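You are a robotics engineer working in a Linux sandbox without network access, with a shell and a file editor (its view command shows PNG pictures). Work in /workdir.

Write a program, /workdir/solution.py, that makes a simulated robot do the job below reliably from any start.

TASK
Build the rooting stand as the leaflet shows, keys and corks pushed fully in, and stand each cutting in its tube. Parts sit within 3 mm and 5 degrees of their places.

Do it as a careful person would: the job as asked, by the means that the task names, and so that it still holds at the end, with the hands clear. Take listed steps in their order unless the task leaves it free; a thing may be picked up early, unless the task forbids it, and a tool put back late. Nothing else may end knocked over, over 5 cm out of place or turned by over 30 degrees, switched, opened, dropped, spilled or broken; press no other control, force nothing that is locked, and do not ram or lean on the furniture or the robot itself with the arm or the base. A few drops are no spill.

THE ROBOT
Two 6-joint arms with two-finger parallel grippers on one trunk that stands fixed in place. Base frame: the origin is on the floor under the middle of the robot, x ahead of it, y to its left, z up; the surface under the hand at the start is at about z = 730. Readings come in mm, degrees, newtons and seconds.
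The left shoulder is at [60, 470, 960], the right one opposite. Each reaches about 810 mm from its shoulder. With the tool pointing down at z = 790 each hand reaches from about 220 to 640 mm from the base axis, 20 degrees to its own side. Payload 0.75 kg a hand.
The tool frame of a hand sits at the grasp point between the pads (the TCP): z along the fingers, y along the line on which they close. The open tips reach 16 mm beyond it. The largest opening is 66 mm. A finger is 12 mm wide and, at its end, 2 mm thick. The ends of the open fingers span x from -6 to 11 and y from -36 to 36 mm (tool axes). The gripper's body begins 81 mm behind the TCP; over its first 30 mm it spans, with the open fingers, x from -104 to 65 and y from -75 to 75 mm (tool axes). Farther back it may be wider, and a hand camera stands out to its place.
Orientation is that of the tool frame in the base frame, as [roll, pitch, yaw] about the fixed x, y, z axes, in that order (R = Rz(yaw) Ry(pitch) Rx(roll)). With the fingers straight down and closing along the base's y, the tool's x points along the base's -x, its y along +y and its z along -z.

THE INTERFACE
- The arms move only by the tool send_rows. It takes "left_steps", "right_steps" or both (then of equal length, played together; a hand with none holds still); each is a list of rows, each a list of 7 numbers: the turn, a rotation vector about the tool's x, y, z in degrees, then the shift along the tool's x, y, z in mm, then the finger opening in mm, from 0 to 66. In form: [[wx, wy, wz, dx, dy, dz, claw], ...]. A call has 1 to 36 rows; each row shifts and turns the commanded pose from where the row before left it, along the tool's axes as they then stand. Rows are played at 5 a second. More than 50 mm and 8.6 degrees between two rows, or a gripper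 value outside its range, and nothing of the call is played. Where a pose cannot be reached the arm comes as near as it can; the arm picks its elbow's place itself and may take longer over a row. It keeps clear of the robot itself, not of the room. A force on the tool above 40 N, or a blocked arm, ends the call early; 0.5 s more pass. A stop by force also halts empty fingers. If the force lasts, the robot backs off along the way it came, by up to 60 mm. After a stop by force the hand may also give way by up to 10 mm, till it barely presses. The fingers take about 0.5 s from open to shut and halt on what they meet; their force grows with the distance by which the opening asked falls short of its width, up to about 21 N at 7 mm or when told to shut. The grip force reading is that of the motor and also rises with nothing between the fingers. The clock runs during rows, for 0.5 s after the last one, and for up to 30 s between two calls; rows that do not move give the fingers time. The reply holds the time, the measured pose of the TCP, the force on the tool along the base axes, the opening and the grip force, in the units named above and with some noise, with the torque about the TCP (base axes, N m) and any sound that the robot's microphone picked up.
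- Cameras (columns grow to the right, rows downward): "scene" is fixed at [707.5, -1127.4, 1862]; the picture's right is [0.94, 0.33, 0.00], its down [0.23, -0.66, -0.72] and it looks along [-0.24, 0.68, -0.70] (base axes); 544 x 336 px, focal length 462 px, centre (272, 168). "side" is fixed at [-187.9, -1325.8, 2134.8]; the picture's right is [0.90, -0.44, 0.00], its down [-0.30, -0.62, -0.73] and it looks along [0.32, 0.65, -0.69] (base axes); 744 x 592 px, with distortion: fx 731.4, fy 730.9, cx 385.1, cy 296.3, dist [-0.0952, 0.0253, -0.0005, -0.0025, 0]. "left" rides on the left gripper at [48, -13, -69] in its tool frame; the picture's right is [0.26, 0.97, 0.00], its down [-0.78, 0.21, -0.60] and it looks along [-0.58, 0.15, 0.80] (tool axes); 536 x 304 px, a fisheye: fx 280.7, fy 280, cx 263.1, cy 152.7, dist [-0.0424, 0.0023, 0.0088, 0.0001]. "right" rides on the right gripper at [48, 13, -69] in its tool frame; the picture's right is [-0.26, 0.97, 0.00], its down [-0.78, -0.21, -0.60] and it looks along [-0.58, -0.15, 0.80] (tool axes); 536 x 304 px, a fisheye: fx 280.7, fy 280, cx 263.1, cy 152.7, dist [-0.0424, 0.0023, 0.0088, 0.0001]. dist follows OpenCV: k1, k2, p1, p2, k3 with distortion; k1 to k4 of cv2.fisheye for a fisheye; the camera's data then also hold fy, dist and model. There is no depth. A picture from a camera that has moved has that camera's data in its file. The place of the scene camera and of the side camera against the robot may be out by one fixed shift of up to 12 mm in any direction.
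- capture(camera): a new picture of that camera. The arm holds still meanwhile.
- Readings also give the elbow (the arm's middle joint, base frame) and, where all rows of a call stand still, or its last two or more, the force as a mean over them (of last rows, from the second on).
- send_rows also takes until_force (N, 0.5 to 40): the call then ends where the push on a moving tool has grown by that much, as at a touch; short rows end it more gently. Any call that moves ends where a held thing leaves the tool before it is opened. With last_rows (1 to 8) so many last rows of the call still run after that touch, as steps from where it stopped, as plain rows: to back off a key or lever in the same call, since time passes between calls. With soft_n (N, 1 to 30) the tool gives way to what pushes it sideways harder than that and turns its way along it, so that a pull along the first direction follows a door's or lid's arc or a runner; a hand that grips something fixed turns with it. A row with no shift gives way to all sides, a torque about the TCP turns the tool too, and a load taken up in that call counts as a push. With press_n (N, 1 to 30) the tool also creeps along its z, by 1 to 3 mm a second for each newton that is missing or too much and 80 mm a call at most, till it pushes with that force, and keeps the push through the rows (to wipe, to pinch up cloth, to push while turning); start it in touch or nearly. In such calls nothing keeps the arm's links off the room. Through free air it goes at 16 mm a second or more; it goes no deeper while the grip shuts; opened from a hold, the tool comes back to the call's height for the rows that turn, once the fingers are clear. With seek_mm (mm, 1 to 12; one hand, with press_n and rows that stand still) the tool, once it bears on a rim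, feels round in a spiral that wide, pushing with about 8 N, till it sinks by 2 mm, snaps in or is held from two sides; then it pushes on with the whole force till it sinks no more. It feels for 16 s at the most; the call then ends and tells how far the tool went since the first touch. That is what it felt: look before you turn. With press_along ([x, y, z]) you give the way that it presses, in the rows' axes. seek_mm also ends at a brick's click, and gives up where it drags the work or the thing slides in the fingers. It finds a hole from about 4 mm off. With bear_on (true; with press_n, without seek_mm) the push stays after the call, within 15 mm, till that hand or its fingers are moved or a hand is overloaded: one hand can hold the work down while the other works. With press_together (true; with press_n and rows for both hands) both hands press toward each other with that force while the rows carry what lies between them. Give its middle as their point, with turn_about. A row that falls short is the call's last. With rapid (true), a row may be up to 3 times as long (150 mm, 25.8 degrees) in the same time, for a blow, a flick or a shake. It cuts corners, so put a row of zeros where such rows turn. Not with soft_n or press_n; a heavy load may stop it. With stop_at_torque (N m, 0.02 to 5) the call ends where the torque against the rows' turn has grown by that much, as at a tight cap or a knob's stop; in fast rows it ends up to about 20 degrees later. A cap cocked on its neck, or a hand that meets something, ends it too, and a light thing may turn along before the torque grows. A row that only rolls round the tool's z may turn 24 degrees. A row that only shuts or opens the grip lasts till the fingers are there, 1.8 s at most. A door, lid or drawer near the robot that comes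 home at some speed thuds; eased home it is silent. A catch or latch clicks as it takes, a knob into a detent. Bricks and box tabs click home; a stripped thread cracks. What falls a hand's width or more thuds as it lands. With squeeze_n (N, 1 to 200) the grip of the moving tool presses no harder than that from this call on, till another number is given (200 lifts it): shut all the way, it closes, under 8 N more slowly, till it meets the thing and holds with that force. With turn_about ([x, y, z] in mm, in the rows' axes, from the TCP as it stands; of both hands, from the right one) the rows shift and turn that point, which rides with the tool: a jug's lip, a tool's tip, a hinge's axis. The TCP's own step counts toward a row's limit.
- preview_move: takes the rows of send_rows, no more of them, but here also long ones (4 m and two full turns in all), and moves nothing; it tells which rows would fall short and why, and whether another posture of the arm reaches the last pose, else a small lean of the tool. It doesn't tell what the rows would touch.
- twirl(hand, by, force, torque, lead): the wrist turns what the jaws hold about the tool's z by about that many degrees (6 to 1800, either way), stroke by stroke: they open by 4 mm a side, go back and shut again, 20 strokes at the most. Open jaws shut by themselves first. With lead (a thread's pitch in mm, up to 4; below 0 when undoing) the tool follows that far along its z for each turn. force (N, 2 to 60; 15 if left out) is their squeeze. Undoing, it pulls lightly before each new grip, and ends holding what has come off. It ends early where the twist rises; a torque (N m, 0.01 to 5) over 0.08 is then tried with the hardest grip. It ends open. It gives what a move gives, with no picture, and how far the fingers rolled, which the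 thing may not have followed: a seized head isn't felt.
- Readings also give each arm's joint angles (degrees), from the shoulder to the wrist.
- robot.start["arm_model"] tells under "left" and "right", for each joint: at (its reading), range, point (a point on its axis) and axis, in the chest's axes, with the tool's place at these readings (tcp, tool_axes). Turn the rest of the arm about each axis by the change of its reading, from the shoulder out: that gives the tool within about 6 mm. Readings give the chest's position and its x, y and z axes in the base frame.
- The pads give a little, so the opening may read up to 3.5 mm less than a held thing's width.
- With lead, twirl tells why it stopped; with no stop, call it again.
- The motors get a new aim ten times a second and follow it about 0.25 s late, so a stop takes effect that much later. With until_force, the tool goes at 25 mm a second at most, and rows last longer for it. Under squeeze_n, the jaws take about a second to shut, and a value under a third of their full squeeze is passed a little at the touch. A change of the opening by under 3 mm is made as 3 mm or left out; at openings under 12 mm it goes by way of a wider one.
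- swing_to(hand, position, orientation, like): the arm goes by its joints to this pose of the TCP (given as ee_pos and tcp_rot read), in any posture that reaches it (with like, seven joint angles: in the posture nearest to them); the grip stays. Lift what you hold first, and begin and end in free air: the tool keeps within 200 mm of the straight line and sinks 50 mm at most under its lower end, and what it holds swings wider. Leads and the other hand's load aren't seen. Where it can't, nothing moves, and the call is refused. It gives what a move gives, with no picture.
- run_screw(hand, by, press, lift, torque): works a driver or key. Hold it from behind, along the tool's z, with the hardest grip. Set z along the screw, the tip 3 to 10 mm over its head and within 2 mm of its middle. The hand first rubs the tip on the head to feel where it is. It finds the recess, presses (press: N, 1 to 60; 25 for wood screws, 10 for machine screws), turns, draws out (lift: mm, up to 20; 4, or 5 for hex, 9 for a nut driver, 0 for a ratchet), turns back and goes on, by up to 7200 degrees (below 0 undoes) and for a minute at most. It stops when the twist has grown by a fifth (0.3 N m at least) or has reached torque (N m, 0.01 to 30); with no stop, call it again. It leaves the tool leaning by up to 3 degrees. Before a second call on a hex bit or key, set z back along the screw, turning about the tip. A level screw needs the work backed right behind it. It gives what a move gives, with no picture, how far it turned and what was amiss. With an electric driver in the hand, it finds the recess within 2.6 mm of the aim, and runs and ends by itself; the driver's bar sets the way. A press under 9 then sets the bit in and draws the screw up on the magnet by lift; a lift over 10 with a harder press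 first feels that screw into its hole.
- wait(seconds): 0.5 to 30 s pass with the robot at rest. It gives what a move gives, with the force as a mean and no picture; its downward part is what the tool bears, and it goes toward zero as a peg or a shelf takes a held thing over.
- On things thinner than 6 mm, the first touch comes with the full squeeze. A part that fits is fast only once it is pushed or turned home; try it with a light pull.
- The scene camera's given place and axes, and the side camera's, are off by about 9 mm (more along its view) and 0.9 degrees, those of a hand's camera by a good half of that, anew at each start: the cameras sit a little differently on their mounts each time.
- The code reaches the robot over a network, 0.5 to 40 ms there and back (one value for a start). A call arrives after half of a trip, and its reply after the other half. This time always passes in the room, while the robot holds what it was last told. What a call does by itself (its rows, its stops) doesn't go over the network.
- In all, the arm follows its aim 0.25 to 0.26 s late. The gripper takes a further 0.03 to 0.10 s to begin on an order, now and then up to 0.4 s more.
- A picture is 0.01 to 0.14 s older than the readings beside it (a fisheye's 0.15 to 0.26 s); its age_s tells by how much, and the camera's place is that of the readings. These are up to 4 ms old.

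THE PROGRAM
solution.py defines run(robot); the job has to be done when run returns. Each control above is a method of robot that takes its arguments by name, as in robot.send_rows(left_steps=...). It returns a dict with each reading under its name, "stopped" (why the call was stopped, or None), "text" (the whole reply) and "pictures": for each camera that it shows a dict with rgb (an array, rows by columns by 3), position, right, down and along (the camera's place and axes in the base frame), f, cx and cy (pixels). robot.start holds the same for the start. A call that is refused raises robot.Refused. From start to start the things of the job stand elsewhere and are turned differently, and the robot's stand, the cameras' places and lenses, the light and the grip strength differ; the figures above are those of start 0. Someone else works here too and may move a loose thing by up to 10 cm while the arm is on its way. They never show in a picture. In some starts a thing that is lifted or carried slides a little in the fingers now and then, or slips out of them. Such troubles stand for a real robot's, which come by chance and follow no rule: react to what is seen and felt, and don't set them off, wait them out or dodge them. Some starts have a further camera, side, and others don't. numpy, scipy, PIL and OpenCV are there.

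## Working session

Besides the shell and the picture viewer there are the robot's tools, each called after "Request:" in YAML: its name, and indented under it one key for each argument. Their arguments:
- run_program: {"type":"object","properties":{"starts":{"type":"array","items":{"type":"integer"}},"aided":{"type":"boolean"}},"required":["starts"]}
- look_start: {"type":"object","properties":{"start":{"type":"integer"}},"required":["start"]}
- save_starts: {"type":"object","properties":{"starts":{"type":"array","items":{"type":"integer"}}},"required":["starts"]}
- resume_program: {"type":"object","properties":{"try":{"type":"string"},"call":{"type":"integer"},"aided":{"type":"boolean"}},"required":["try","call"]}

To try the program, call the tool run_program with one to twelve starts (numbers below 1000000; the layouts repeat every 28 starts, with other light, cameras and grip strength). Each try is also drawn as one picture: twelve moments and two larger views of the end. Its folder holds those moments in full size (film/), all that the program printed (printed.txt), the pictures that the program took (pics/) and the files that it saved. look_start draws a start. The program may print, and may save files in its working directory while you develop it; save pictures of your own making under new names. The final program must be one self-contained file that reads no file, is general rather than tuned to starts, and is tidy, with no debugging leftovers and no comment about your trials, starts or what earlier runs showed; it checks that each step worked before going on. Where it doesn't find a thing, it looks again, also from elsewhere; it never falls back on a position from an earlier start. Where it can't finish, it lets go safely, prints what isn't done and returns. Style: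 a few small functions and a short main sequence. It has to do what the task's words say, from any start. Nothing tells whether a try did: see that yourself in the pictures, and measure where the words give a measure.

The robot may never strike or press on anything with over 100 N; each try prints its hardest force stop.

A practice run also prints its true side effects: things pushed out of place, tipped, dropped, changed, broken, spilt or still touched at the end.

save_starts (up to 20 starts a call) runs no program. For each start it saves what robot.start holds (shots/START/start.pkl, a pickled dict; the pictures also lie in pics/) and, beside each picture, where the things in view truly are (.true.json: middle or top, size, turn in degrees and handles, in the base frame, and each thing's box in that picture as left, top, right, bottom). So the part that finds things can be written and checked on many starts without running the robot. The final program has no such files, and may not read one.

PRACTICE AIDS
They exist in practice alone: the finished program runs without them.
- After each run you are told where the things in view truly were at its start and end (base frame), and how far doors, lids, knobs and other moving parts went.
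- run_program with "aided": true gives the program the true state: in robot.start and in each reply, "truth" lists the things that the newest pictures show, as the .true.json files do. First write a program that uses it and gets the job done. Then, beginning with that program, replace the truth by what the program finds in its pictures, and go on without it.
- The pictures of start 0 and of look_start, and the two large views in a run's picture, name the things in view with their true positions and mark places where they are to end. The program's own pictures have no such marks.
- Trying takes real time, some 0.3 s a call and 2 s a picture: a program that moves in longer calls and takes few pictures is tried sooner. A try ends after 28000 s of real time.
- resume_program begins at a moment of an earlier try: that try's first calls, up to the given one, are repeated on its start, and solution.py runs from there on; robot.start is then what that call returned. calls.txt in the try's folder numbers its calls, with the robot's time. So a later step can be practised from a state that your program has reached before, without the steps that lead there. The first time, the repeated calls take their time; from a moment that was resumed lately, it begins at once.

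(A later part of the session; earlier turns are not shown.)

```bash
cd /workdir; cat src/c_view.py src/d_arm.py
```

```text
# ---------------------------------------------------------------- pictures

# Middle and spread of log(red / green), log(blue / green) and log(green), counted from the table's.
COLOURS = {"table": ((0, 0, -.1), (.07, .1, .8)), "grey": ((.12, .21, -.5), (.07, .09, .4)),
           "wood": ((.39, -.23, -.2), (.15, .19, .7)), "dark wood": ((.41, .03, -.65), (.2, .2, .65)),
           "ground": ((.08, .1, -.35), (.2, .25, .7)),
           "brown": ((.55, -.15, -.6), (.35, .6, 1.2)), "green": ((-.3, -.65, -.4), (.25, .4, .9)),
           "purple": ((.62, .7, -1.1), (.3, .35, 1)), "red": ((1.2, .15, -1.3), (.5, .3, 1)),
           "black": ((.15, .15, -1.9), (.3, .3, 1.2))}


class View:
    """A hand camera's picture, with the chain of poses that leads to the hand."""

    def __init__(self, picture, arm):
        self.arm, self.opening, self.blockers = arm, arm.width, arm.partner.body
        self.hand_slack = Slack(.4, .1)
        self.hand_chain = [*arm.chain, self.hand_slack]
        self.chain = [*self.hand_chain, *arm.mount]
        self.focal = np.array([picture["f"], picture["fy"]])
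        self.centre = np.array([picture["cx"], picture["cy"]])
        self.lens = np.r_[picture["dist"][::-1], 1]
        self.rgb = cv2.GaussianBlur(picture["rgb"].astype(np.float32), (0, 0), .6)
        self.shades = {}
        self.update()
        self.mask_fingers()

    def update(self):
        self.pose = follow(self.chain)[0]
        self.hand = follow(self.hand_chain)[0]
        self.eye = self.pose[:3, 3]

    def mask_fingers(self):
        """Marks the pixels that neither a finger nor the picture's border spoils."""
        self.free = np.zeros(self.rgb.shape[:2], np.uint8)
        self.free[4:-4, 4:-4] = 1
        for piece in finger_pieces(self.opening):
            pixels = self.project(apply(self.hand, piece))
            cv2.fillConvexPoly(self.free, cv2.convexHull(pixels.round().astype(np.int32)), 0)
        self.free = cv2.erode(self.free, np.ones((7, 7), np.uint8))

    def tones(self):
        red, green, blue = cv2.split(np.log(self.rgb + 6))
        return np.dstack([red - green, blue - green, green])

    def shade(self, colour):
        """How much each pixel is of this colour (0 to 255). Glass is what slightly tints the table or a mat."""
        if colour not in self.shades:
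            tones = self.tones() - self.arm.table_tone
            if colour == "glass":
                cyan = cv2.GaussianBlur(.57 * tones[..., 1] - tones[..., 0], (0, 0), .7)
                plain = np.float32(abs(cyan) < .04)
                cyan -= cv2.blur(cyan * plain, (61, 61)) / (cv2.blur(plain, (61, 61)) + .05)
                share = np.clip(np.maximum(cyan, -.6 * cyan) / .04 - .25, 0, 1)
            elif colour == "mat":
                share = .5 + self.shade("grey") / 510 - self.shade("table") / 510
            else:
                middle, spread = COLOURS[colour]
                share = 1 / (1 + (((tones - middle) / spread) ** 2).sum(2) ** 3)
            self.shades[colour] = (255 * share).astype(np.uint8)
        return self.shades[colour]

    def grain(self, blur):
        """How clearly the picture changes along one direction at each pixel, as cosine and sine of twice its angle."""
        if blur not in self.shades:
            dy, dx = np.gradient(np.log(self.rgb + 25), axis=(0, 1))
            sums = np.dstack([(dx * dx - dy * dy).sum(2), 2 * (dx * dy).sum(2), (dx * dx + dy * dy).sum(2)])
            sums = cv2.GaussianBlur(sums * self.free[..., None] / np.sqrt(sums[..., 2:] + 1e-3), (0, 0), blur)
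            self.shades[blur] = sums[..., :2] / (sums[..., 2:] + .03 / blur)
        return self.shades[blur]

    def runs_along(self, pixels, next_pixels, blur):
        """How well the picture's edges run from each pixel toward the next (-1 to 1)."""
        x, y = np.moveaxis(unit(next_pixels - pixels), -1, 0)
        return (sample(self.grain(blur), pixels) * np.stack([y * y - x * x, -2 * x * y], -1)).sum(-1) * sample(self.free, pixels)

    def unexplained(self, parts, ground_only):
        """Marks the free pixels that none of these parts covers."""
        mask = self.free * (self.shade("ground") > 128 if ground_only else np.uint8(1))
        for part in parts:
            for frame in part.kind.solid.frames[part.kind.colour == "mat":]:
                points = apply(part.pose_in(self), frame)
                if (ahead := (points - self.eye) @ self.pose[:3, 2] > 0).any():
                    cv2.fillConvexPoly(mask, cv2.convexHull(self.project(points[ahead]).round().astype(np.int32)), 0)
        return cv2.erode(mask, np.ones((5, 5), np.uint8))

    def project(self, points):
        C = (points - self.eye) @ self.pose[:3, :3]
        r = np.hypot(C[..., 0], C[..., 1]) + 1e-9
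        a = np.minimum(np.arctan2(r, C[..., 2]), 1.5)
        return C[..., :2] * (a * np.polyval(self.lens, a * a) / r)[..., None] * self.focal + self.centre

    def ray(self, pixels):
        u = (pixels - self.centre) / self.focal
        a = bent = norm(u, axis=-1, keepdims=True)
        for _ in range(5):
            a = bent / np.polyval(self.lens, a * a)
        return np.concatenate([unit(u) * np.sin(a), np.cos(a)], -1) @ self.pose[:3, :3].T

    def normals(self, points, directions):
        """Pixels of edge points, and the picture directions across the edges."""
        pixels = self.project(points)
        return pixels, unit(self.project(points + .2 * directions) - pixels)[..., ::-1] * [1, -1]

    def edge_offsets(self, pixels, across, reach, colour, faint=False):
        """How far across each expected edge the picture has one (or this colour ends), and how sure that is."""
        s = np.linspace(-1, 1, 25) * max(3.5, 2.5 * reach)
        line = pixels[:, None] + across[:, None] * s[:, None]
        image = self.shade(colour) if colour else self.rgb
        values = sum(sample(image, line + t * across[:, None, ::-1] * [1, -1]) / 3 for t in (-1.3, 0, 1.3))
        fall = values[:, :-2] - values[:, 2:]
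        slope = np.maximum(fall, 0) if colour else norm(fall, axis=2) / (s[2] - s[0])
        a, b, c = slope[:, :-2], slope[:, 1:-1], slope[:, 2:]
        at = s[2:-2] + (s[1] - s[0]) * np.clip((a - c) / np.minimum(2 * (a - 2 * b + c), -1e-9), -1, 1)
        contrast = (b / (800 if colour else values[:, 2:-2].mean(2) + 25)) ** 2
        weight = ((b > a) & (b >= c)) * contrast / (contrast + (.001 if faint else .007)) * np.exp(-.5 * (at / reach) ** 2)
        total = weight.sum(1) + 1e-9
        return (weight * at).sum(1) / total, total / (total + .15)


def sample(image, pixels):
    """The image's values at any array of pixels; zero outside."""
    flat = np.zeros((-(-pixels[..., 0].size // 1024), 1024, 2), np.float32)
    flat.reshape(-1, 2)[:pixels[..., 0].size] = pixels.reshape(-1, 2)
    values = cv2.remap(image, flat, None, cv2.INTER_LINEAR).reshape(-1, *image.shape[2:])
    return values[:pixels[..., 0].size].reshape(*pixels.shape[:-1], *image.shape[2:])


def seen_edges(view, part, others, rim_only=False):
    """The part's edge points and directions that nothing hides in this view."""
    M = part.pose_in(view)
    P, D = (part.kind.hull if rim_only else part.kind.solid).edges(apply(inv(M), view.eye), rim_only)
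    keep = sample(view.free, view.project(apply(M, P))) > 0 if part.kind.name != "finger" else P[:, 2] > -29
    for other in (*others, *view.blockers):
        if keep.any() and not other.kind.glass and not (rim_only and other is part):
            back = inv(other.pose_in(view))
            keep[keep] = ~other.kind.solid.hides(apply(back @ M, P[keep]), apply(back, view.eye))
    return P[keep], D[keep]


def adjust(views, parts, slacks, others=(), reaches=(3, 2, 2, 1.5, 1.5, 1, 1, 1), roughly=False):
    """Sets the slacks so that the parts' edges meet those in the pictures; gives how well they do (0 to 1)."""
    columns = {s: slice(6 * i, 6 * i + 6) for i, s in enumerate(slacks)}
    spread = np.concatenate([s.spread for s in slacks]) + 1e-6
    for step, reach in enumerate(reaches):
        if step % 3 == 0:
            edges = {(v, p): seen_edges(v, p, {*parts, *others}, roughly) for v in views for p in parts}
        H, g = np.diag(spread ** -2), np.concatenate([s.expected - s.x for s in slacks]) / spread ** 2
        found = [np.zeros(3)]
        for (view, part), (P, D) in edges.items():
            if len(P) < 6:
                continue
            M, part_frames = follow(part.chain_in(view))
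            P = apply(M, P)
            pixels, across = view.normals(P, D @ M[:3, :3].T)
            offset, weight = view.edge_offsets(pixels, across, reach, roughly and part.kind.colour, part.kind.glass)
            found.append(weight * np.exp(-.5 * offset ** 2))
            pull = np.stack([((view.project(P + e) - pixels) * across).sum(1) for e in np.eye(3) * .01], 1) / .01
            A = np.zeros((6, len(g)))
            for sign, frames in ((1, part_frames), (-1, follow(view.chain)[1])):
                for slack in frames.keys() & columns.keys():
                    A[:, columns[slack]] += sign * adjoint(frames[slack])
            J = np.c_[pull, np.cross(P, pull)]
            weighted = J.T * weight / (1 + reach) ** 2
            H += A.T @ (weighted @ J) @ A
            g += A.T @ (weighted @ offset)
        change = np.linalg.solve(H * spread * spread[:, None], g * spread) * spread
        for slack in slacks:
            slack.x = slack.x + change[columns[slack]]
        for view in views:
            view.update()
    return np.concatenate(found).mean()


# ---------------------------------------------------------------- arms

SHOULDERS = {"left": (60.3, 469.7, 959.8), "right": (60.3, -469.7, 959.8)}
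LINKS = ((0, 0, 0), (0, 0, 0), (59.5, 0, 300), (0, 0, 299.7), (0, 0, 0), (0, 0, 199.6))
AXES = (2, 1, 1, 2, 1, 2)
JOINT_LOW = np.radians([-120, -60, 17, -130, 12, -170])
JOINT_HIGH = np.radians([120, 70, 165, 130, 124, 170])
JOINT_PLAY = np.radians([.16, .9, .48, .15, .22, .17])

HAND_BULK = Kind("hand", "", Solid([np.r_[box(-1, 10, -16, 16, 13, 13), box(-27, 29, -42, 42, -78, -60)],
                                    box(-104, 70, -75, 75, -135, -78), box(-50, 50, -50, 50, -250, -135)], step=50))
FOREARM = Kind("forearm", "", Solid([box(-45, 45, -45, 45, -40, 330)], step=50))


def tool_pose(side, joints, count=6):
    """The tool's pose, or that of the link after so many joints."""
    M = shift(*SHOULDERS[side])
    for i, (link, axis) in enumerate(zip(LINKS[:count], AXES)):
        M = M @ shift(*link) @ spin(axis, joints[..., i])
    return M


def joints_for(side, M):
    """Joint angles for tool poses; a pose out of reach gives a straight elbow."""
    x, y, z = np.moveaxis(M[..., :3, 3] - LINKS[5][2] * M[..., :3, 2] - SHOULDERS[side], -1, 0)
    upper, fore, crook = norm(LINKS[2]), LINKS[3][2], np.arctan2(LINKS[2][0], LINKS[2][2])
    bend = np.arccos(np.clip((x * x + y * y + z * z - upper ** 2 - fore ** 2) / (2 * upper * fore), -1, 1))
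    waist = np.arctan2(y, x)
    lean = np.arctan2(np.hypot(x, y), z) - np.arctan2(fore * np.sin(bend), upper + fore * np.cos(bend))
    W = spin(1, -lean - bend) @ spin(2, -waist) @ M
    return np.stack([waist, lean - crook, bend + crook, np.arctan2(W[..., 1, 2], W[..., 0, 2]),
                     np.arccos(np.clip(W[..., 2, 2], -1, 1)), np.arctan2(W[..., 2, 1], -W[..., 2, 0])], -1)


def sag(joints):
    """How far the arm's weight draws each joint from its aim."""
    upper, fore, hand = np.sin([joints[..., 1] + .2, joints[..., 1:3].sum(-1), joints[..., [1, 2, 4]].sum(-1)])
    return np.stack([0 * hand, .85 * upper + .55 * fore + .15 * hand, .25 * fore + .07 * hand, 0 * hand, .4 * hand, 0 * hand], -1) * DEG


def camera_pose(picture):
    axes = np.c_[picture["right"], picture["down"], picture["along"]]
    return pose(Rotation.from_matrix(axes).as_matrix(), picture["position"])


class Arm:
    """One arm. Its poses are true ones: the joints' readings plus offsets that the pictures give."""

    def __init__(self, robot, side, sounds):
        self.robot, self.side, self.sounds, self.partner = robot, side, sounds, self
        self.offsets = [Slack(0, np.eye(3)[axis] * d) for axis, d in zip(AXES, (.5, .5, .5, 2, 2, 3))]
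        self.mount = [inv(self.read_pose(robot.start)) @ camera_pose(robot.start["pictures"][side]), Slack(5, .4)]
        self.take(robot.start)
        self.aim, self.aim_known, self.opening = self.reading - sag(self.reading), True, 66

    def read_pose(self, reply):
        rotation = Rotation.from_euler("xyz", reply[f"{self.side}_tcp_rot"], degrees=True)
        return pose(rotation.as_matrix(), reply[f"{self.side}_ee_pos"])

    def take(self, reply):
        self.reading = joints_for(self.side, self.read_pose(reply))
        self.force, self.posture = np.array(reply[f"{self.side}_contact_force"]), list(reply[f"{self.side}_joint angles"])
        self.width, self.partner.width = (reply[f"{arm.side}_gripper_width"] for arm in (self, self.partner))
        self.sounds += (reply.get("heard") or "").replace(",", " ").split()

    @property
    def joints(self):
        return self.reading + [s.x.sum() for s in self.offsets]

    @property
    def pose(self):
        return tool_pose(self.side, self.joints)

    @property
    def chain(self):
        links = [(shift(*link) @ spin(axis, q), s) for link, axis, q, s in zip(LINKS, AXES, self.reading, self.offsets)]
        return [shift(*SHOULDERS[self.side]), *itertools.chain(*links)]

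    @property
    def body(self):
        return [Part(HAND_BULK, self.pose), Part(FOREARM, tool_pose(self.side, self.joints, 3))]

    def look(self):
        picture = self.robot.capture(camera=self.side)["pictures"][self.side]
        self.reading = joints_for(self.side, camera_pose(picture) @ inv(self.mount[0]))
        return View(picture, self)

    def send(self, aims, **options):
        """Plays a row for each of these aims of the joints; tells whether all were played."""
        aims = sweep(self.side, [self.aim, *aims], 46, 8)
        for start in range(0, len(aims), 36):
            poses = tool_pose(self.side, np.array([self.aim, *aims[start:start + 36]]))
            rows = [np.r_[rotvec(D) / DEG, D[:3, 3], self.opening].tolist() for D in inv(poses[:-1]) @ poses[1:]]
            reply = self.robot.send_rows(**{f"{self.side}_steps": rows}, **options)
            self.take(reply)
            self.aim = aims[start:start + 36][-1]
            if reply["stopped"] or "out of reach" in reply["text"] or "press_n" in options:
                self.aim, self.aim_known = self.reading - sag(self.reading), False
                return False
        return True

    def follow(self, path, touching=False, **options):
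        """Goes through joint angles, leading each joint by the play of its friction."""
        path = np.array([self.joints, *path])
        earlier = path[np.maximum(np.arange(1, len(path)) - 2, 0)]
        lead = JOINT_PLAY * np.clip((path[1:] - earlier) / (.12 * DEG), -1, 1)
        aims = path[1:] + self.reading - self.joints - sag(path[1:]) + lead
        done = self.send([*aims, aims[-1]], **options)
        if done and not touching and norm(self.force) < 22:
            self.correct_aim(lead[-1])
        return done

    def correct_aim(self, lead):
        """The robot doesn't tell its aim, so it is reckoned from where the joints come to rest in free air."""
        off, moved = self.reading - sag(self.reading) + lead - self.aim, abs(lead) / JOINT_PLAY
        usual = .4 * DEG + JOINT_PLAY * (1.5 - .5 * moved)
        self.aim = self.aim + np.clip(.4 * moved * off, off - usual, off + usual)

    def renew_aim(self):
        """Gives the robot the aim outright, if a press or a stop has left it unknown."""
        if not self.aim_known:
            M = tool_pose(self.side, self.aim)
            angles = Rotation.from_matrix(M[:3, :3]).as_euler("xyz", degrees=True)
            with suppress(self.robot.Refused):
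                self.take(self.robot.swing_to(hand=self.side, position=M[:3, 3].tolist(), orientation=angles.tolist(), like=self.posture))
                self.aim_known = True

    def line(self, target, step=10, **options):
        """Goes straight to a pose of the tool."""
        D = inv(self.pose) @ target
        count = int(max(norm(D[:3, 3]) / step, norm(rotvec(D)) / (4 * DEG))) + 1
        return self.follow(joints_for(self.side, glide(self.pose, target, count)), **options)

    def miss(self, target):
        """How far the fingertips and what lies around them are from a pose."""
        return norm(apply(self.pose - target, box(-40, 40, 0, 0, 0, 50)), axis=1).max()

    def settle(self, target, tolerance, tries=5):
        """Goes to a pose, again and again till it is this near or clearly held up; gives what is missing."""
        for i in range(tries):
            if not self.line(target) or not tolerance < self.miss(target) < (7 if i else 15):
                break
        return self.miss(target)

    def grip(self, opening, **options):
        if opening != self.opening:
            self.opening = float(opening)
            self.send([self.aim] * 4, **options)


def sweep(side, corners, mm=34, degrees=6.8):
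    """Joint angles in small steps along straight lines in joint space."""
    path = []
    for a, b in zip(corners, corners[1:]):
        M = tool_pose(side, np.linspace(a, b, 11))
        D = inv(M[:-1]) @ M[1:]
        pace = max(norm(D[:, :3, 3], axis=1).max() / mm, Rotation.from_matrix(D[:, :3, :3]).magnitude().max() / DEG / degrees)
        path += list(np.linspace(a, b, int(max(10 * pace, abs(b - a).max() / DEG / degrees)) + 2)[1:])
```

```bash
cd /workdir; cat src/e_find.py
```

```text
# ---------------------------------------------------------------- finding things

RANDOM = np.random.default_rng(0)
SHARP = 2
BLUR = 3


def likeness(kind, poses, masks, blur=0):
    """For each pose, how much more of the kind's colour lies inside its outline than around it.

    With a blur, it also counts how well the outline runs along the pictures' edges.
    """
    hull, sums, along = kind.hull, np.zeros((3, 2, len(poses))), 0
    fraction = np.arange(len(hull.P)) * .618 % 1
    for view, mask in masks.items():
        a, b = hull.facing(apply(inv(poses), [view.eye])[:, 0])
        rim = np.flatnonzero(a * b < 0)
        which, edge = np.divmod(rim, len(hull.P))
        outward = unit(abs(b.flat[rim])[:, None] * hull.N1[edge] + abs(a.flat[rim])[:, None] * hull.N2[edge])
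        P, t = hull.P[edge], fraction[edge, None]
        points = np.array([P + (hull.piece_middle[edge] - P) * (.05 + .7 * t * t), P + outward * (1 + 9 * t * t)])
        if blur:
            points = np.r_[points, [P, P + hull.D[edge]]]
        pixels = view.project(np.einsum("nij,knj->kni", poses[which, :3, :3], points) + poses[which, :3, 3])
        if blur:
            along += np.bincount(which, view.runs_along(*pixels[2:], blur), len(poses))
        pixels = pixels[:2]
        seen = sample(mask, pixels) * min(1, 250 / norm(poses[:, :3, 3].mean(0) - view.eye))
        for i, values in enumerate((seen * sample(view.shade(kind.colour), pixels) / 255, seen, 0 * seen + 1)):
            sums[i] += [np.bincount(which, v, len(poses)) for v in values]
    inside, around = sums[0] / (sums[1] + .08 * sums[2] + 1)
    return inside - around + SHARP * along / (sums[2, 0] + 1)


def resting(kind, turns, middles):
    """Poses with these turns and middles, lifted or lowered to lie on the table or a little above it."""
    poses = turns.copy()
    poses[:, :3, 3] = middles - apply(turns, [kind.middle])[:, 0]
    foot = apply(poses, kind.solid.corners)[..., 2].min(1)
    poses[:, 2, 3] += np.clip(foot, *np.add(TABLE, kind.perch)) - foot
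    return poses


def blobs(kind, views, masks, area, count):
    """The places where all views show a patch of the kind's colour."""
    x, y = np.meshgrid(np.arange(*area[:2], 4.), np.arange(*area[2:], 4.))
    width = np.median(kind.extent) / 4
    heights = resting(kind, kind.rests, np.zeros(3))[:, 2] @ [*kind.middle, 1]
    found = []
    for z in np.unique((heights // 6) * 6 + 3 + np.ptp(kind.perch) // 2):
        pixels = [v.project(np.dstack([x, y, z + 0 * x])) for v in views]
        seen = np.array([sample(m, p) for m, p in zip(masks.values(), pixels)], float)
        share = sum(sample(v.shade(kind.colour), p) * s for v, p, s in zip(views, pixels, seen))
        share /= seen.sum(0) + .08 * len(views)
        patch = cv2.GaussianBlur(share, (0, 0), width / 4) - cv2.GaussianBlur(share, (0, 0), width)
        peaks = patch >= cv2.dilate(patch, np.ones((7, 7)))
        found += zip(patch[peaks], x[peaks], y[peaks], itertools.repeat(z))
    places = []
    for _, *place in sorted(found, reverse=True):
        if len(places) < count and all(norm(np.subtract(place, p)) > 25 for p in places):
            places.append(np.array(place))
    return places


def scatter(kind, poses, step, count):
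    """The poses, each with random neighbours that are off by about this share of the kind's size."""
    poses = poses.repeat(count, 0)
    steps = RANDOM.normal(size=(len(poses), 6)) * step * (np.arange(len(poses)) % count > 0)[:, None]
    turns = np.tile(np.eye(4), (len(poses), 1, 1))
    turns[:, :3, :3] = Rotation.from_rotvec(steps[:, 3:] * kind.tilts(poses) * 1.5).as_matrix() @ poses[:, :3, :3]
    middles = kind.middle + steps[:, None, :3] * (kind.extent + kind.size / 5)
    return resting(kind, turns, apply(poses, middles)[:, 0])


def climb(kind, turns, place, masks, steps, blur=0):
    """The likeliest pose near these turns and this place, by ever smaller random steps, with its likeness."""
    poses = scatter(kind, resting(kind, turns, place), 1.5 * steps[0], 1 + int(1200 * steps[0]) // len(turns))
    for step in steps:
        best = np.argsort(-likeness(kind, poses, masks, blur))[:2 + int(step * 50)]
        poses = scatter(kind, poses[best], step, 12)
    scores = likeness(kind, poses, masks, blur)
    return scores.max(), poses[scores.argmax()]


def best_views(views, place, count=8):
    """The nearest views that show this place."""
    around = place + box(-20, 20, -20, 20, -5, 15)
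    return sorted(views, key=lambda v: norm(v.eye - place) / (sample(v.free, v.project(around)).mean() + .01))[:count]


def search(kind, views, known, area, count=1, sure=True):
    """Parts of this kind in the area that no known part accounts for, the likeliest first."""
    masks = {v: v.unexplained([] if kind in CUTTINGS else known, kind.glass) for v in views}
    guesses = []
    for place in blobs(kind, views, masks, area, 3 * count + 3):
        near = {v: masks[v] for v in best_views(views, place)}
        turns = (kind.headings[:, None] @ kind.rests).reshape(-1, 4, 4)
        guesses.append((*climb(kind, turns, place, near, (.1, .08, .06, .04)), near))
    found = []
    for score, M, near in sorted(guesses, key=lambda g: -g[0]):
        middle = apply(M, kind.middle)
        if len(found) < count and score > .1 and not any(p.covers(middle) for p in found):
            tries = [polish(kind, headings @ rest, middle, near, known)
                     for rest in kind.rests for headings in np.array_split(kind.headings, 2)]
            part = max(tries, key=lambda p: p.match + p.likeness)
            if (part.seen or not sure) and not any(p.covers(part.middle) for p in found):
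                found.append(part)
    return found


def polish(kind, turns, middle, masks, known):
    """The part that fits best near this place, first by its colour and then by its edges."""
    return refit(kind, climb(kind, turns, middle, masks, np.geomspace(.08, .015, 7), BLUR)[1], masks, known)


def refit(kind, M, masks, known):
    """The part whose edges fit best near this pose, with a score for how well the pictures bear it out."""
    part = Part(kind, M)
    part.put(M, mm=4, degrees=kind.tilts(M) * 8 + (2 if kind in CUTTINGS else .05))
    part.match = adjust(list(masks), [part], [part.slack], known, np.geomspace(3, 1, 9))
    part.likeness = likeness(kind, part.pose[None], masks)[0]
    edges = {v: seen_edges(v, part, [part, *known]) for v in masks}
    along = sum(len(P) * alignment(v, P, D, part.pose[None], 1.5)[0] for v, (P, D) in edges.items() if len(P))
    part.along = 1.3 * along / (10 + sum(len(P) for P, _ in edges.values()))
    part.score = part.along + (part.match + part.likeness) / 2
    return part


def alignment(view, points, directions, poses, blur):
    """For each pose, how well these edges run along those of the picture."""
    pixels, next_pixels = (view.project(apply(poses, P)) for P in (points, points + .2 * directions))
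    return view.runs_along(pixels, next_pixels, blur).sum(1) / (sample(view.free, pixels).sum(1) + .3 * len(points) + 1e-9)


def slips(group, views, frame, spread, others):
    """Some moves in the plane of the frame's x and y after which these parts' edges lie well in the pictures."""
    outlines = {}
    for view in views:
        edges = [(inv(frame) @ part.pose, *seen_edges(view, part, others)) for part in group]
        P = np.concatenate([apply(M, P) for M, P, _ in edges])
        D = np.concatenate([D @ M[:3, :3].T for M, _, D in edges])
        if len(P) > 10:
            outlines[view] = P[::1 + len(P) // 150], D[::1 + len(P) // 150]
    for share in (.3, .6, 1, 2) if outlines else ():
        best = np.zeros((1, 3))
        for step, blur, count in ((share, 5, 700), (.25, 3, 30), (.12, 3, 30), (.06, 1.5, 30)):
            best = (best[:8, None] + RANDOM.normal(size=(count, 3)) * step).reshape(-1, 3)
            moves = spin(2, best[:, 2] * spread[2] * DEG)
            moves[:, :2, 3] = best[:, :2] * spread[:2]
            scores = np.mean([alignment(v, *outline, frame @ moves, blur) for v, outline in outlines.items()], 0)
            order = np.argsort(.008 * (best ** 2).sum(1) - scores)
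            best = best[order]
        yield frame @ moves[order[0]] @ inv(frame), .01 + .008 * (best[0] ** 2).sum()


def track(group, views, others, frame, spread, mm, degrees, enough):
    """Fits the group's first part anew, with what it carries. Unless it matches well enough, it may have slipped."""
    part, before, fits = group[0], group[0].pose, []
    slacks = [*(p.slack for p in group[1:]), *(v.hand_slack for v in views[:-1])]

    def restore(M, values):
        part.put(M, part.holder)
        for slack, x in zip(slacks, values):
            slack.x = x
        for view in views:
            view.update()

    values = [s.x for s in slacks]
    for move, doubt in itertools.chain([(np.eye(4), 0)], slips(group, views, frame, spread, others)):
        part.put(move @ before, part.holder, mm, degrees, move @ frame)
        match = adjust(views, group, [part.slack, *slacks], others, np.geomspace(4, 1, 9))
        fits.append((match - doubt, part.pose, [s.x for s in slacks]))
        restore(before, values)
        if match > enough:
            break
    part.match, *best = max(fits, key=lambda fit: fit[0])
    restore(*best)


def shows(part, place, views):
    """Whether the pictures show that a part is there in the stand, and not just edges like its own."""
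    masks = {v: v.free for v in views}
    if part.kind in CUTTINGS:
        stem = Kind("stem", part.kind.colour, BARE_STEM, hull=BARE_STEM)
        return likeness(stem, place @ np.array([shift(x - 4, y - 4) for x, y in np.ndindex(9, 9)]), masks).max() > .15
    if part.kind is CORK:
        return likeness(CORK, part.pose[None], masks)[0] > .12
    return part.match > (.65 if part.kind is KEY else .6)


def learn_colours(arm, views):
    """Finds the table's tone in the arm's camera: the commonest of the greenest pixels."""
    tones = np.concatenate([v.tones()[v.free > 0][::20] for v in views])
    greenness = -tones[:, :2].sum(1)
    arm.table_tone = np.median(tones[abs(greenness - np.percentile(greenness, 90)) < .06], 0)


def fit_fingers(arm, views):
    """Finds where the camera sits on the hand from the fingers in its pictures."""
    fingers = [Part(Kind("finger", "black", Solid([tip])), arm.pose, arm) for tip in finger_pieces(views[0].opening)[:2]]
    adjust(views, fingers, arm.mount[1:], reaches=np.geomspace(25, 3, 12), roughly=True)
    adjust(views, fingers, arm.mount[1:], reaches=np.geomspace(3, 1, 6))
    arm.mount[1].keep(.3, .4)
    for view in views:
        view.mask_fingers()


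def level(part, height, mm=6, degrees=3):
    """Takes the part as standing level at this height over the table."""
    M = part.pose
    flat = pose((0, 0, np.arctan2(M[1, 0], M[0, 0])), (*M[:2, 3], TABLE + height))
    part.put(flat, mm=(mm, mm, .2), degrees=(.02, .02, degrees))
    return part


def table_edge(views):
    """The x at which the table begins."""
    x, y = np.meshgrid(np.arange(180., 360), np.arange(-400., 450, 10))
    pixels = [v.project(np.dstack([x, y, TABLE + 0 * x])) for v in views]
    votes = sum(sample(v.free, p) * (sample(np.maximum(v.shade("table"), v.shade("grey")), p) - 128.) for v, p in zip(views, pixels))
    return np.percentile(x[0, np.cumsum(votes, 1).argmin(1)], 30)


def calibrate(arms, views):
    """Finds the joints' offsets and the cameras' places from the large flat things, and gives those things."""
    for arm in arms:
        own = [v for v in views if v.arm is arm]
        learn_colours(arm, own)
        fit_fingers(arm, own)
    slacks = [s for arm in arms for s in (*arm.offsets, arm.mount[1])]
    parts = [level(search(BASE, views, [], (280, 680, -160, 260), sure=False)[0], 0, 15, 6)]
    adjust(views, parts, slacks + [parts[0].slack], reaches=np.geomspace(20, 3, 15), roughly=True)
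    adjust(views, parts, slacks + [parts[0].slack], reaches=np.geomspace(4, 1.5, 9))
    y = parts[0].middle[1]
    for kind, height, area in ((WIDE_RAIL, 8, (300, 680, y + 60, 560)), (NARROW_RAIL, 8, (300, 680, y + 60, 560)),
                               (LEFT_MAT, 0, (300, 680, y + 60, 560)), (RIGHT_MAT, 0, (300, 680, -440, y - 60))):
        parts.append(level(search(kind, views, parts, area, sure=False)[0], height))
    slacks += [p.slack for p in parts]
    adjust(views, parts, slacks, reaches=np.geomspace(10, 3, 6), roughly=True)
    adjust(views, parts, slacks, reaches=np.geomspace(4, 1.5, 9))
    adjust(views, parts, slacks + [v.hand_slack for v in views], reaches=(1.5, 1, 1, 1, 1, 1))
    return parts
```

```bash
cd /workdir; cat src/f_plan.py
```

```text
# ---------------------------------------------------------------- planning

UP = np.array([0, 0, 1.])
PAD = shift(4.5, 0, 8)
BODY = ([(0, y, -97, 18) for y in (-62, -31, 0, 31, 62)] + [(48, y, -85, 21) for y in (-12, 12)]
        + [(-40, 0, -110, 28), (-70, 0, -112, 28), (-94, 0, -118, 28), (0, 0, -128, 26), (0, 0, -165, 35), (0, 0, -200, 33)])
DETOURS = np.radians([(0, -back, bend, 0, 0, 0) for back, bend in ((0, 0), (5, 0), (10, 0), (18, 0), (30, 0), (20, 25), (40, 40))])
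MOUNTS = [piece + [60, y, 0] for piece in (box(-112, 112, -93, 93, 0, 158), turned((0, 78), (250, 78))[::4]) for y in (-470, 470)]
PLATFORM = Part(Kind("robot", "", Solid([box(-100, 182, -600, 600, -50, 114), *MOUNTS], step=50)), shift(z=TABLE))

Grasp = namedtuple("Grasp", "tool width opening rank")
Move = namedtuple("Move", "comfort arm grasp width opening start end")


def finger_spheres():
    """Rows of (x, y, z, radius) that fill one shut finger."""
    rows = []
    for z in (12, 8, 3, -3, -10, -19, -30, -44, -60, -76):
        x0, x1, y0, y1 = (np.interp(z, (-56, -31, 13), v) for v in ((-27, -16, -.5), (29, 18, 9.6), (3.4, 3.4, -.6), (27, 20.5, .2)))
        r = (y1 - y0) / 2
        rows += [(x, y0 + r, z, r) for x in np.linspace(x0 + r, x1 - r, 3)]
    return np.array(rows)


HAND = np.r_[finger_spheres(), finger_spheres() * [1, -1, 1, 1], BODY]
HAND_OPENS = np.outer(np.sign(HAND[:, 1]) * (HAND[:, 2] > -80), [0, .5, 0])


def clearance(centres, radii, obstacles):
    """How far each set of spheres keeps from the table and the obstacles, up to 30 mm. What gives may be brushed."""
    radii = np.broadcast_to(radii, centres.shape[:-1]).ravel()
    points = centres.reshape(-1, 3).T.copy()
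    gaps = np.minimum(points[2] - TABLE, 30 + radii)
    low, high = (points - gaps).min(1, initial=np.inf), (points + gaps).max(1, initial=-np.inf)
    for part in obstacles:
        bulk, M = part.kind.bulk, part.pose
        corners = apply(M, bulk.corners)
        if (corners.max(0) > low).all() and (corners.min(0) < high).all():
            local = M[:3, :3].T @ (points - M[:3, 3:])
            near = np.flatnonzero(np.maximum(bulk.low[:, None] - local, local - bulk.high[:, None]).max(0) < gaps)
            for some in np.split(near, range(1000, len(near), 1000)):
                gap = bulk.distance(local[:, some].T, True) - radii[some]
                if part.give:
                    gap = np.maximum(gap, (gap + np.interp(local[2, some], (60, 130), (0, part.give))) / 4)
                gaps[some] = np.minimum(gaps[some], gap + radii[some])
    return (gaps - radii).reshape(centres.shape[:-1])


def hand_room(side, poses, openings, obstacles):
    """The clearance of the hand and the forearm in each pose; the thin fingertips may come closer than the rest."""
    hand = apply(poses, HAND[:, :3] + np.multiply.outer(openings, HAND_OPENS))
    forearm = apply(tool_pose(side, joints_for(side, poses), 3), np.outer(np.arange(60, 300, 40), UP))
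    gaps = clearance(np.concatenate([hand, forearm], 1), np.r_[HAND[:, 3], [34] * 6], obstacles)
    leeway = np.r_[np.interp(HAND[:, 2], (-80, -20, 12), (-6, 0, 4)), [-6] * 6]
    return np.maximum(gaps + leeway, np.minimum(gaps, gaps / 4)).min(-1)


def part_room(kind, poses, obstacles):
    points = np.concatenate(kind.bulk.frames)
    return clearance(apply(poses, points[::1 + len(points) // 60]), 0, obstacles).min(-1)


def joint_room(side, poses):
    """How many degrees the joints keep from their limits."""
    joints = joints_for(side, poses)
    return np.minimum(joints - JOINT_LOW, JOINT_HIGH - joints).min(-1) / DEG


def retreats(poses):
    """Two ways to draw the open fingers off what they pinch: straight back, or as steeply up as they allow."""
    steep = poses.copy()
    steep[..., :3, 3] += 35 * unit(UP - poses[..., :3, 1] * poses[..., 2:3, 1])
    return np.array([poses @ shift(z=-35), steep])


def comfort(side, poses, openings, ways, obstacles, pinched=()):
    """How well the hand can work at each pose, also when shifted by each way and when drawn back (0 if it can't)."""
    def room_at(stations, wanted):
        room = 30. * (wanted > 0)
        for among, leniency in ((pinched, 1.4), (obstacles, 1)):
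            fit = np.flatnonzero(room > 0)
            for some in np.split(fit, range(400, len(fit), 400)):
                room[some] = np.minimum(room[some], leniency * hand_room(side, stations[some], openings[some], among))
        return room

    stations = np.array([poses, poses @ shift(z=-35), *(shift(*way) @ poses for way in ways)])
    joints = joints_for(side, stations)
    ease = joint_room(side, stations).min(0) * (np.ptp(joints, axis=0).max(-1) < 60 * DEG) * (poses[:, 2, 2] < .1)
    room = room_at(poses, ease)
    back, steep = retreats(poses)
    behind = room_at(back, room)
    room = np.minimum(room, np.maximum(behind, room_at(steep, room * (behind < 4))))
    lean, camera_up = np.arccos(np.clip(-poses[:, 2, 2], -1, 1)), poses[:, 2, 0]
    steadiness = np.interp(joints[0, :, 2] / DEG, (20, 65), (.5, 1))
    return (np.clip(ease / 10, 0, 1) ** .5 * np.clip(room / 10, 0, 1) * np.exp(-lean ** 2 / 2) * steadiness
            * np.interp(camera_up, (-1, -.2), (.3, 1)))


def grasps(kind):
    """Rows of: the tool's pose in a part's frame, the part's width there, the opening before, and a rank."""
    leans = (spin(1, np.arange(36) * 10 * DEG)[:, None] @ circle(2)).reshape(-1, 4, 4) @ inv(PAD)
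    leans = leans @ shift(z=-2.5 * (kind is KEY))
    return [Grasp(shift(*point) @ turn(z=angle * DEG) @ lean, width, min(width + gap, 66), .8 if i else 1)
            for i, (point, angle, width) in enumerate(PINCHES[kind]) for gap in (10, 20) for lean in leans]


def reachings(arms, part, obstacles, ways=(45 * UP,), choice=None):
    """For each arm, each grasp's comfort at the best of the part's like turns, and the part's pose so turned.

    Grasps like those that have missed the part count for less.
    """
    tools, _, openings, ranks = map(np.array, zip(*choice or grasps(part.kind)))
    places, found = part.pose @ part.kind.symmetries, {}
    poses = (places[:, None] @ tools).reshape(-1, 4, 4)
    novelty = np.prod([np.clip(4 * (2 - abs(poses[:, :3, 1] @ M[:3, 1]) - poses[:, :3, 2] @ M[:3, 2]), .1, 1) for M in part.misses], 0)
    for arm in arms:
        values = comfort(arm.side, poses, np.tile(openings, len(places)), ways, obstacles, [Part(part.kind, part.pose)])
        values = (values * novelty).reshape(len(places), -1)
        found[arm] = values.max(0) * ranks, places[values.argmax(0)]
    return found


def odd_grasps(arms, part, obstacles):
    """The best of many grasps that lie at random between the usual ones, for a round part in a tight place."""
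    heights, width, rated = [point[2] for point, _, _ in PINCHES[part.kind]], PINCHES[part.kind][0][2], []
    for _ in range(8):
        choice = [Grasp(shift(z=z) @ turn(z=a) @ turn(y=b) @ inv(PAD), width, width + 10, 1)
                  for z, a, b in RANDOM.uniform((min(heights), 0, 0), (max(heights), 7, 7), (800, 3))]
        found = reachings(arms, part, obstacles, choice=choice)
        rated += zip(np.max([values for values, _ in found.values()], 0), choice)
    return [grasp for _, grasp in sorted(rated, key=lambda r: -r[0])[:40]]


def usable(choice, found):
    """Leaves out the grasps that no arm can use, but for the first."""
    keep = np.r_[0, np.flatnonzero(sum(values for values, _ in found.values()))]
    return [choice[i] for i in keep], {arm: [column[keep] for column in found[arm]] for arm in found}


def best_move(choice, taking, putting):
    """The arm and the grasp that are most comfortable both for taking a part and for putting it down."""
    moves = []
    for arm in taking:
        (first, starts), (second, ends) = taking[arm], putting[arm]
        i = (first * second).argmax()
        moves.append(Move(first[i] * second[i], arm, *choice[i][:3], starts[i], ends[i]))
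    return max(moves, key=lambda move: move.comfort)


def free_spots(kind, parts, edge):
    """Poses in which such a part could be let go on the table, on a mat or in a rack, each with how it then rests."""
    def level_at(points):
        return abs(clearance(points + 12 * UP, 0, parts) - 12).max(-1) < 1.5

    grid = np.array(list(itertools.product(np.arange(edge + 45, 600, 15), np.arange(-300, 400, 15), (TABLE, TABLE + 8))))
    grid = grid[level_at(grid[:, None] + turned((0, 0), (0, 30))[::2])]
    roominess = np.minimum(clearance(grid[:, None] + turned((30, 25), (60, 45))[::4], 0, parts).mean(1), 29)
    places, spots = [], []
    for *focus, leeway in ((430, 20, 30), (350, 250, 30), (350, -200, 30), (400, 150, 30), (400, -100, 8), (330, -60, 8),
                           (450, -60, 8), (470, 100, 15)):
        merit = roominess - norm(grid[:, :2] - focus, axis=1) / leeway - 100 * sum(norm(grid - p, axis=1) < 55 for p in places)
        places += list(grid[np.argsort(-merit)[:1]])
    for place, tilt in itertools.product(places, SET_DOWN.get(kind, [])):
        M = turn(*np.radians(tilt))
        for heading in turn(z=RANDOM.uniform(0, 1)) @ circle(12 if kind is TUBE else 8):
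            turns = heading @ M, heading @ min(kind.rests, key=lambda rest: norm(rest - M))
            spot = [shift(*place - [*apply(T, kind.middle)[:2], apply(T, kind.solid.corners)[:, 2].min()]) @ T for T in turns]
            outline = (apply(spot[1], kind.solid.corners) - place) * [1, 1, 0]
            if level_at(place + outline + 6 * unit(outline)):
                spots.append(spot)
    for mat, hole in itertools.product([p for p in parts if p.kind is RIGHT_MAT], RACK_HOLES.get(kind, [])):
        if part_room(kind, mat.pose[None] @ shift(*hole) @ shift(z=38), parts) > 2:
            spots += [(M, M) for M in mat.pose @ shift(*hole) @ circle(12)[:1 if kind is TUBE else 6]]
    return spots


def stopover(arms, part, putting, spots, obstacles):
    """The best move to one of these spots, counting in how well the part can go on from there, or be turned there."""
    kind, best = part.kind, Move(0, *[None] * 6)
    choice = grasps(kind) + (odd_grasps(arms, part, obstacles) if kind in (TUBE, CORK) else [])
    first, taking = usable(choice, reachings(arms, part, obstacles, choice=choice))
    second, putting = usable(grasps(kind), putting)
    for spot, settled in spots:
        move = best_move(first, taking, reachings(arms, Part(kind, spot), obstacles, choice=first))
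        if move.comfort > best.comfort:
            onward = best_move(second, reachings(arms, Part(kind, settled), obstacles, choice=second), putting)
            elbow = max(joints_for(arm.side, shift(*apply(settled, kind.middle)) @ turn(x=np.pi))[2] for arm in arms)
            prospect = onward.comfort + np.interp(elbow / DEG, (20, 70), (.002, .03))
            merit = move.comfort * prospect * (1 if norm(rotvec(inv(spot) @ settled)) < 10 * DEG else .5)
            best = max(best, move._replace(comfort=merit), key=lambda m: m.comfort)
    return best


def drag(arms, stations, obstacles):
    """The arm and the grasp that are most comfortable for drawing the base through these poses."""
    choice = [grasp._replace(tool=end @ grasp.tool) for end in BASE.symmetries for grasp in grasps(BASE)]
    tools, _, openings, ranks = map(np.array, zip(*choice))
    moves = []
    for arm in arms:
        values = np.min([comfort(arm.side, M @ tools, openings, [], obstacles, [Part(BASE, M)]) for M in stations], 0)
        values *= ranks * (abs(np.diff(joints_for(arm.side, stations[:, None] @ tools), axis=0)).max((0, 2)) < 60 * DEG)
        moves.append(Move(values.max(), arm, *choice[values.argmax()][:3], stations[0], stations[-1]))
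    return max(moves, key=lambda move: move.comfort)


def room_with_load(arm, joints, parts):
    """The clearance of the arm and of what it holds, in each of these postures."""
    poses, obstacles = tool_pose(arm.side, joints), [p for p in parts if p.holder is not arm] + arm.partner.body
    rooms = [part_room(p.kind, poses @ inv(arm.pose) @ p.pose, obstacles) for p in parts if p.holder is arm]
    return np.min([hand_room(arm.side, poses, np.full(len(poses), arm.width), obstacles), *rooms], 0)


def route(arm, joints, parts):
    """Joint angles that lead to the given ones, by such detours as are needed to keep clear, or None."""
    ends, best = np.array([arm.joints, joints]), (-np.inf,)
    usual = sorted(np.array(list(itertools.product(DETOURS, repeat=2))), key=lambda pair: abs(pair).sum())
    for i in range(len(usual) + 150):
        detours = usual[i] if i < len(usual) else best[1] + RANDOM.normal(size=(2, 6)) * np.eye(2)[i % 2, :, None] * 7 * DEG
        vias = np.clip(ends + detours, np.minimum(ends, JOINT_LOW), np.maximum(ends, JOINT_HIGH))
        corners = [ends[0], *vias[np.any(detours, axis=1)], ends[1]]
        path = np.r_[ends[:1], sweep(arm.side, corners, 12)]
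        room, places = room_with_load(arm, path, parts), tool_pose(arm.side, path)[:, :3, 3]
        slopes = [room[k] + .2 * norm(places - places[k], axis=1) - 2 for k in (0, -1)]
        spare, floor = (room - np.minimum(np.minimum(*slopes), 18)).min(), min(room[0], 2) - 3
        best = max(best, (spare + 3 * min(room.min() - floor, 0), detours, corners, room.min() > floor), key=lambda b: b[0])
        if best[0] > -3 * (i >= len(usual)) or room[-1] < floor:
            break
    return sweep(arm.side, best[2]) if best[3] else None


def sightline(place, eyes, blockers):
    """How clear the line from each eye to the place is (0 to 1)."""
    lines = place + (eyes - place)[:, None] * np.linspace(.15, .85, 13)[:, None]
    return np.clip(clearance(lines, 0, blockers).min(1), 0, 8) / 8


def viewpoints(arm, place, beside, distance, count, parts, steep=.85):
    """Joint angles from which the arm's camera sees the place and a point beside it from well apart."""
    leans = spin(1, np.radians([180, 165, 150, 135, 120, 105]))
    turns = shift(*place) @ (circle(16)[:, None, None] @ leans[:, None] @ circle(12)).reshape(-1, 4, 4)
    joints = np.zeros((0, 6))
    for farther in (1, 1.25, 1.5, 1.8):
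        if len(joints) < 25:
            poses = turns @ shift(*-apply(arm.mount[0], farther * distance * unit(np.array([0, -.3, 1]))))
            more = joints_for(arm.side, poses[joint_room(arm.side, poses) > 4])
            joints = np.r_[joints, more[room_with_load(arm, more, parts) > 18]]
    cameras = tool_pose(arm.side, joints) @ arm.mount[0]
    eyes, (_, down, ahead) = cameras[:, :3, 3], apply(inv(cameras), [beside])[:, 0].T
    merit = (sightline(place, eyes, [p for p in parts if not p.covers(place)] + arm.partner.body)
             + .7 * sightline(beside, eyes, arm.partner.body) * (abs(down) < .45 * ahead) + RANDOM.uniform(0, .15, len(eyes)))
    chosen, directions = [arm.joints], unit(eyes - place)
    apart = 1 - 2 * abs(directions[:, 2] - steep)
    for _ in range(min(count, len(joints))):
        i = (merit + apart - .12 * norm(joints - chosen[-1], axis=1)).argmax()
        apart = np.minimum(apart, 1.3 * norm(np.cross(directions, directions[i]), axis=1))
        chosen.append(joints[i])
    return chosen[1:]
```

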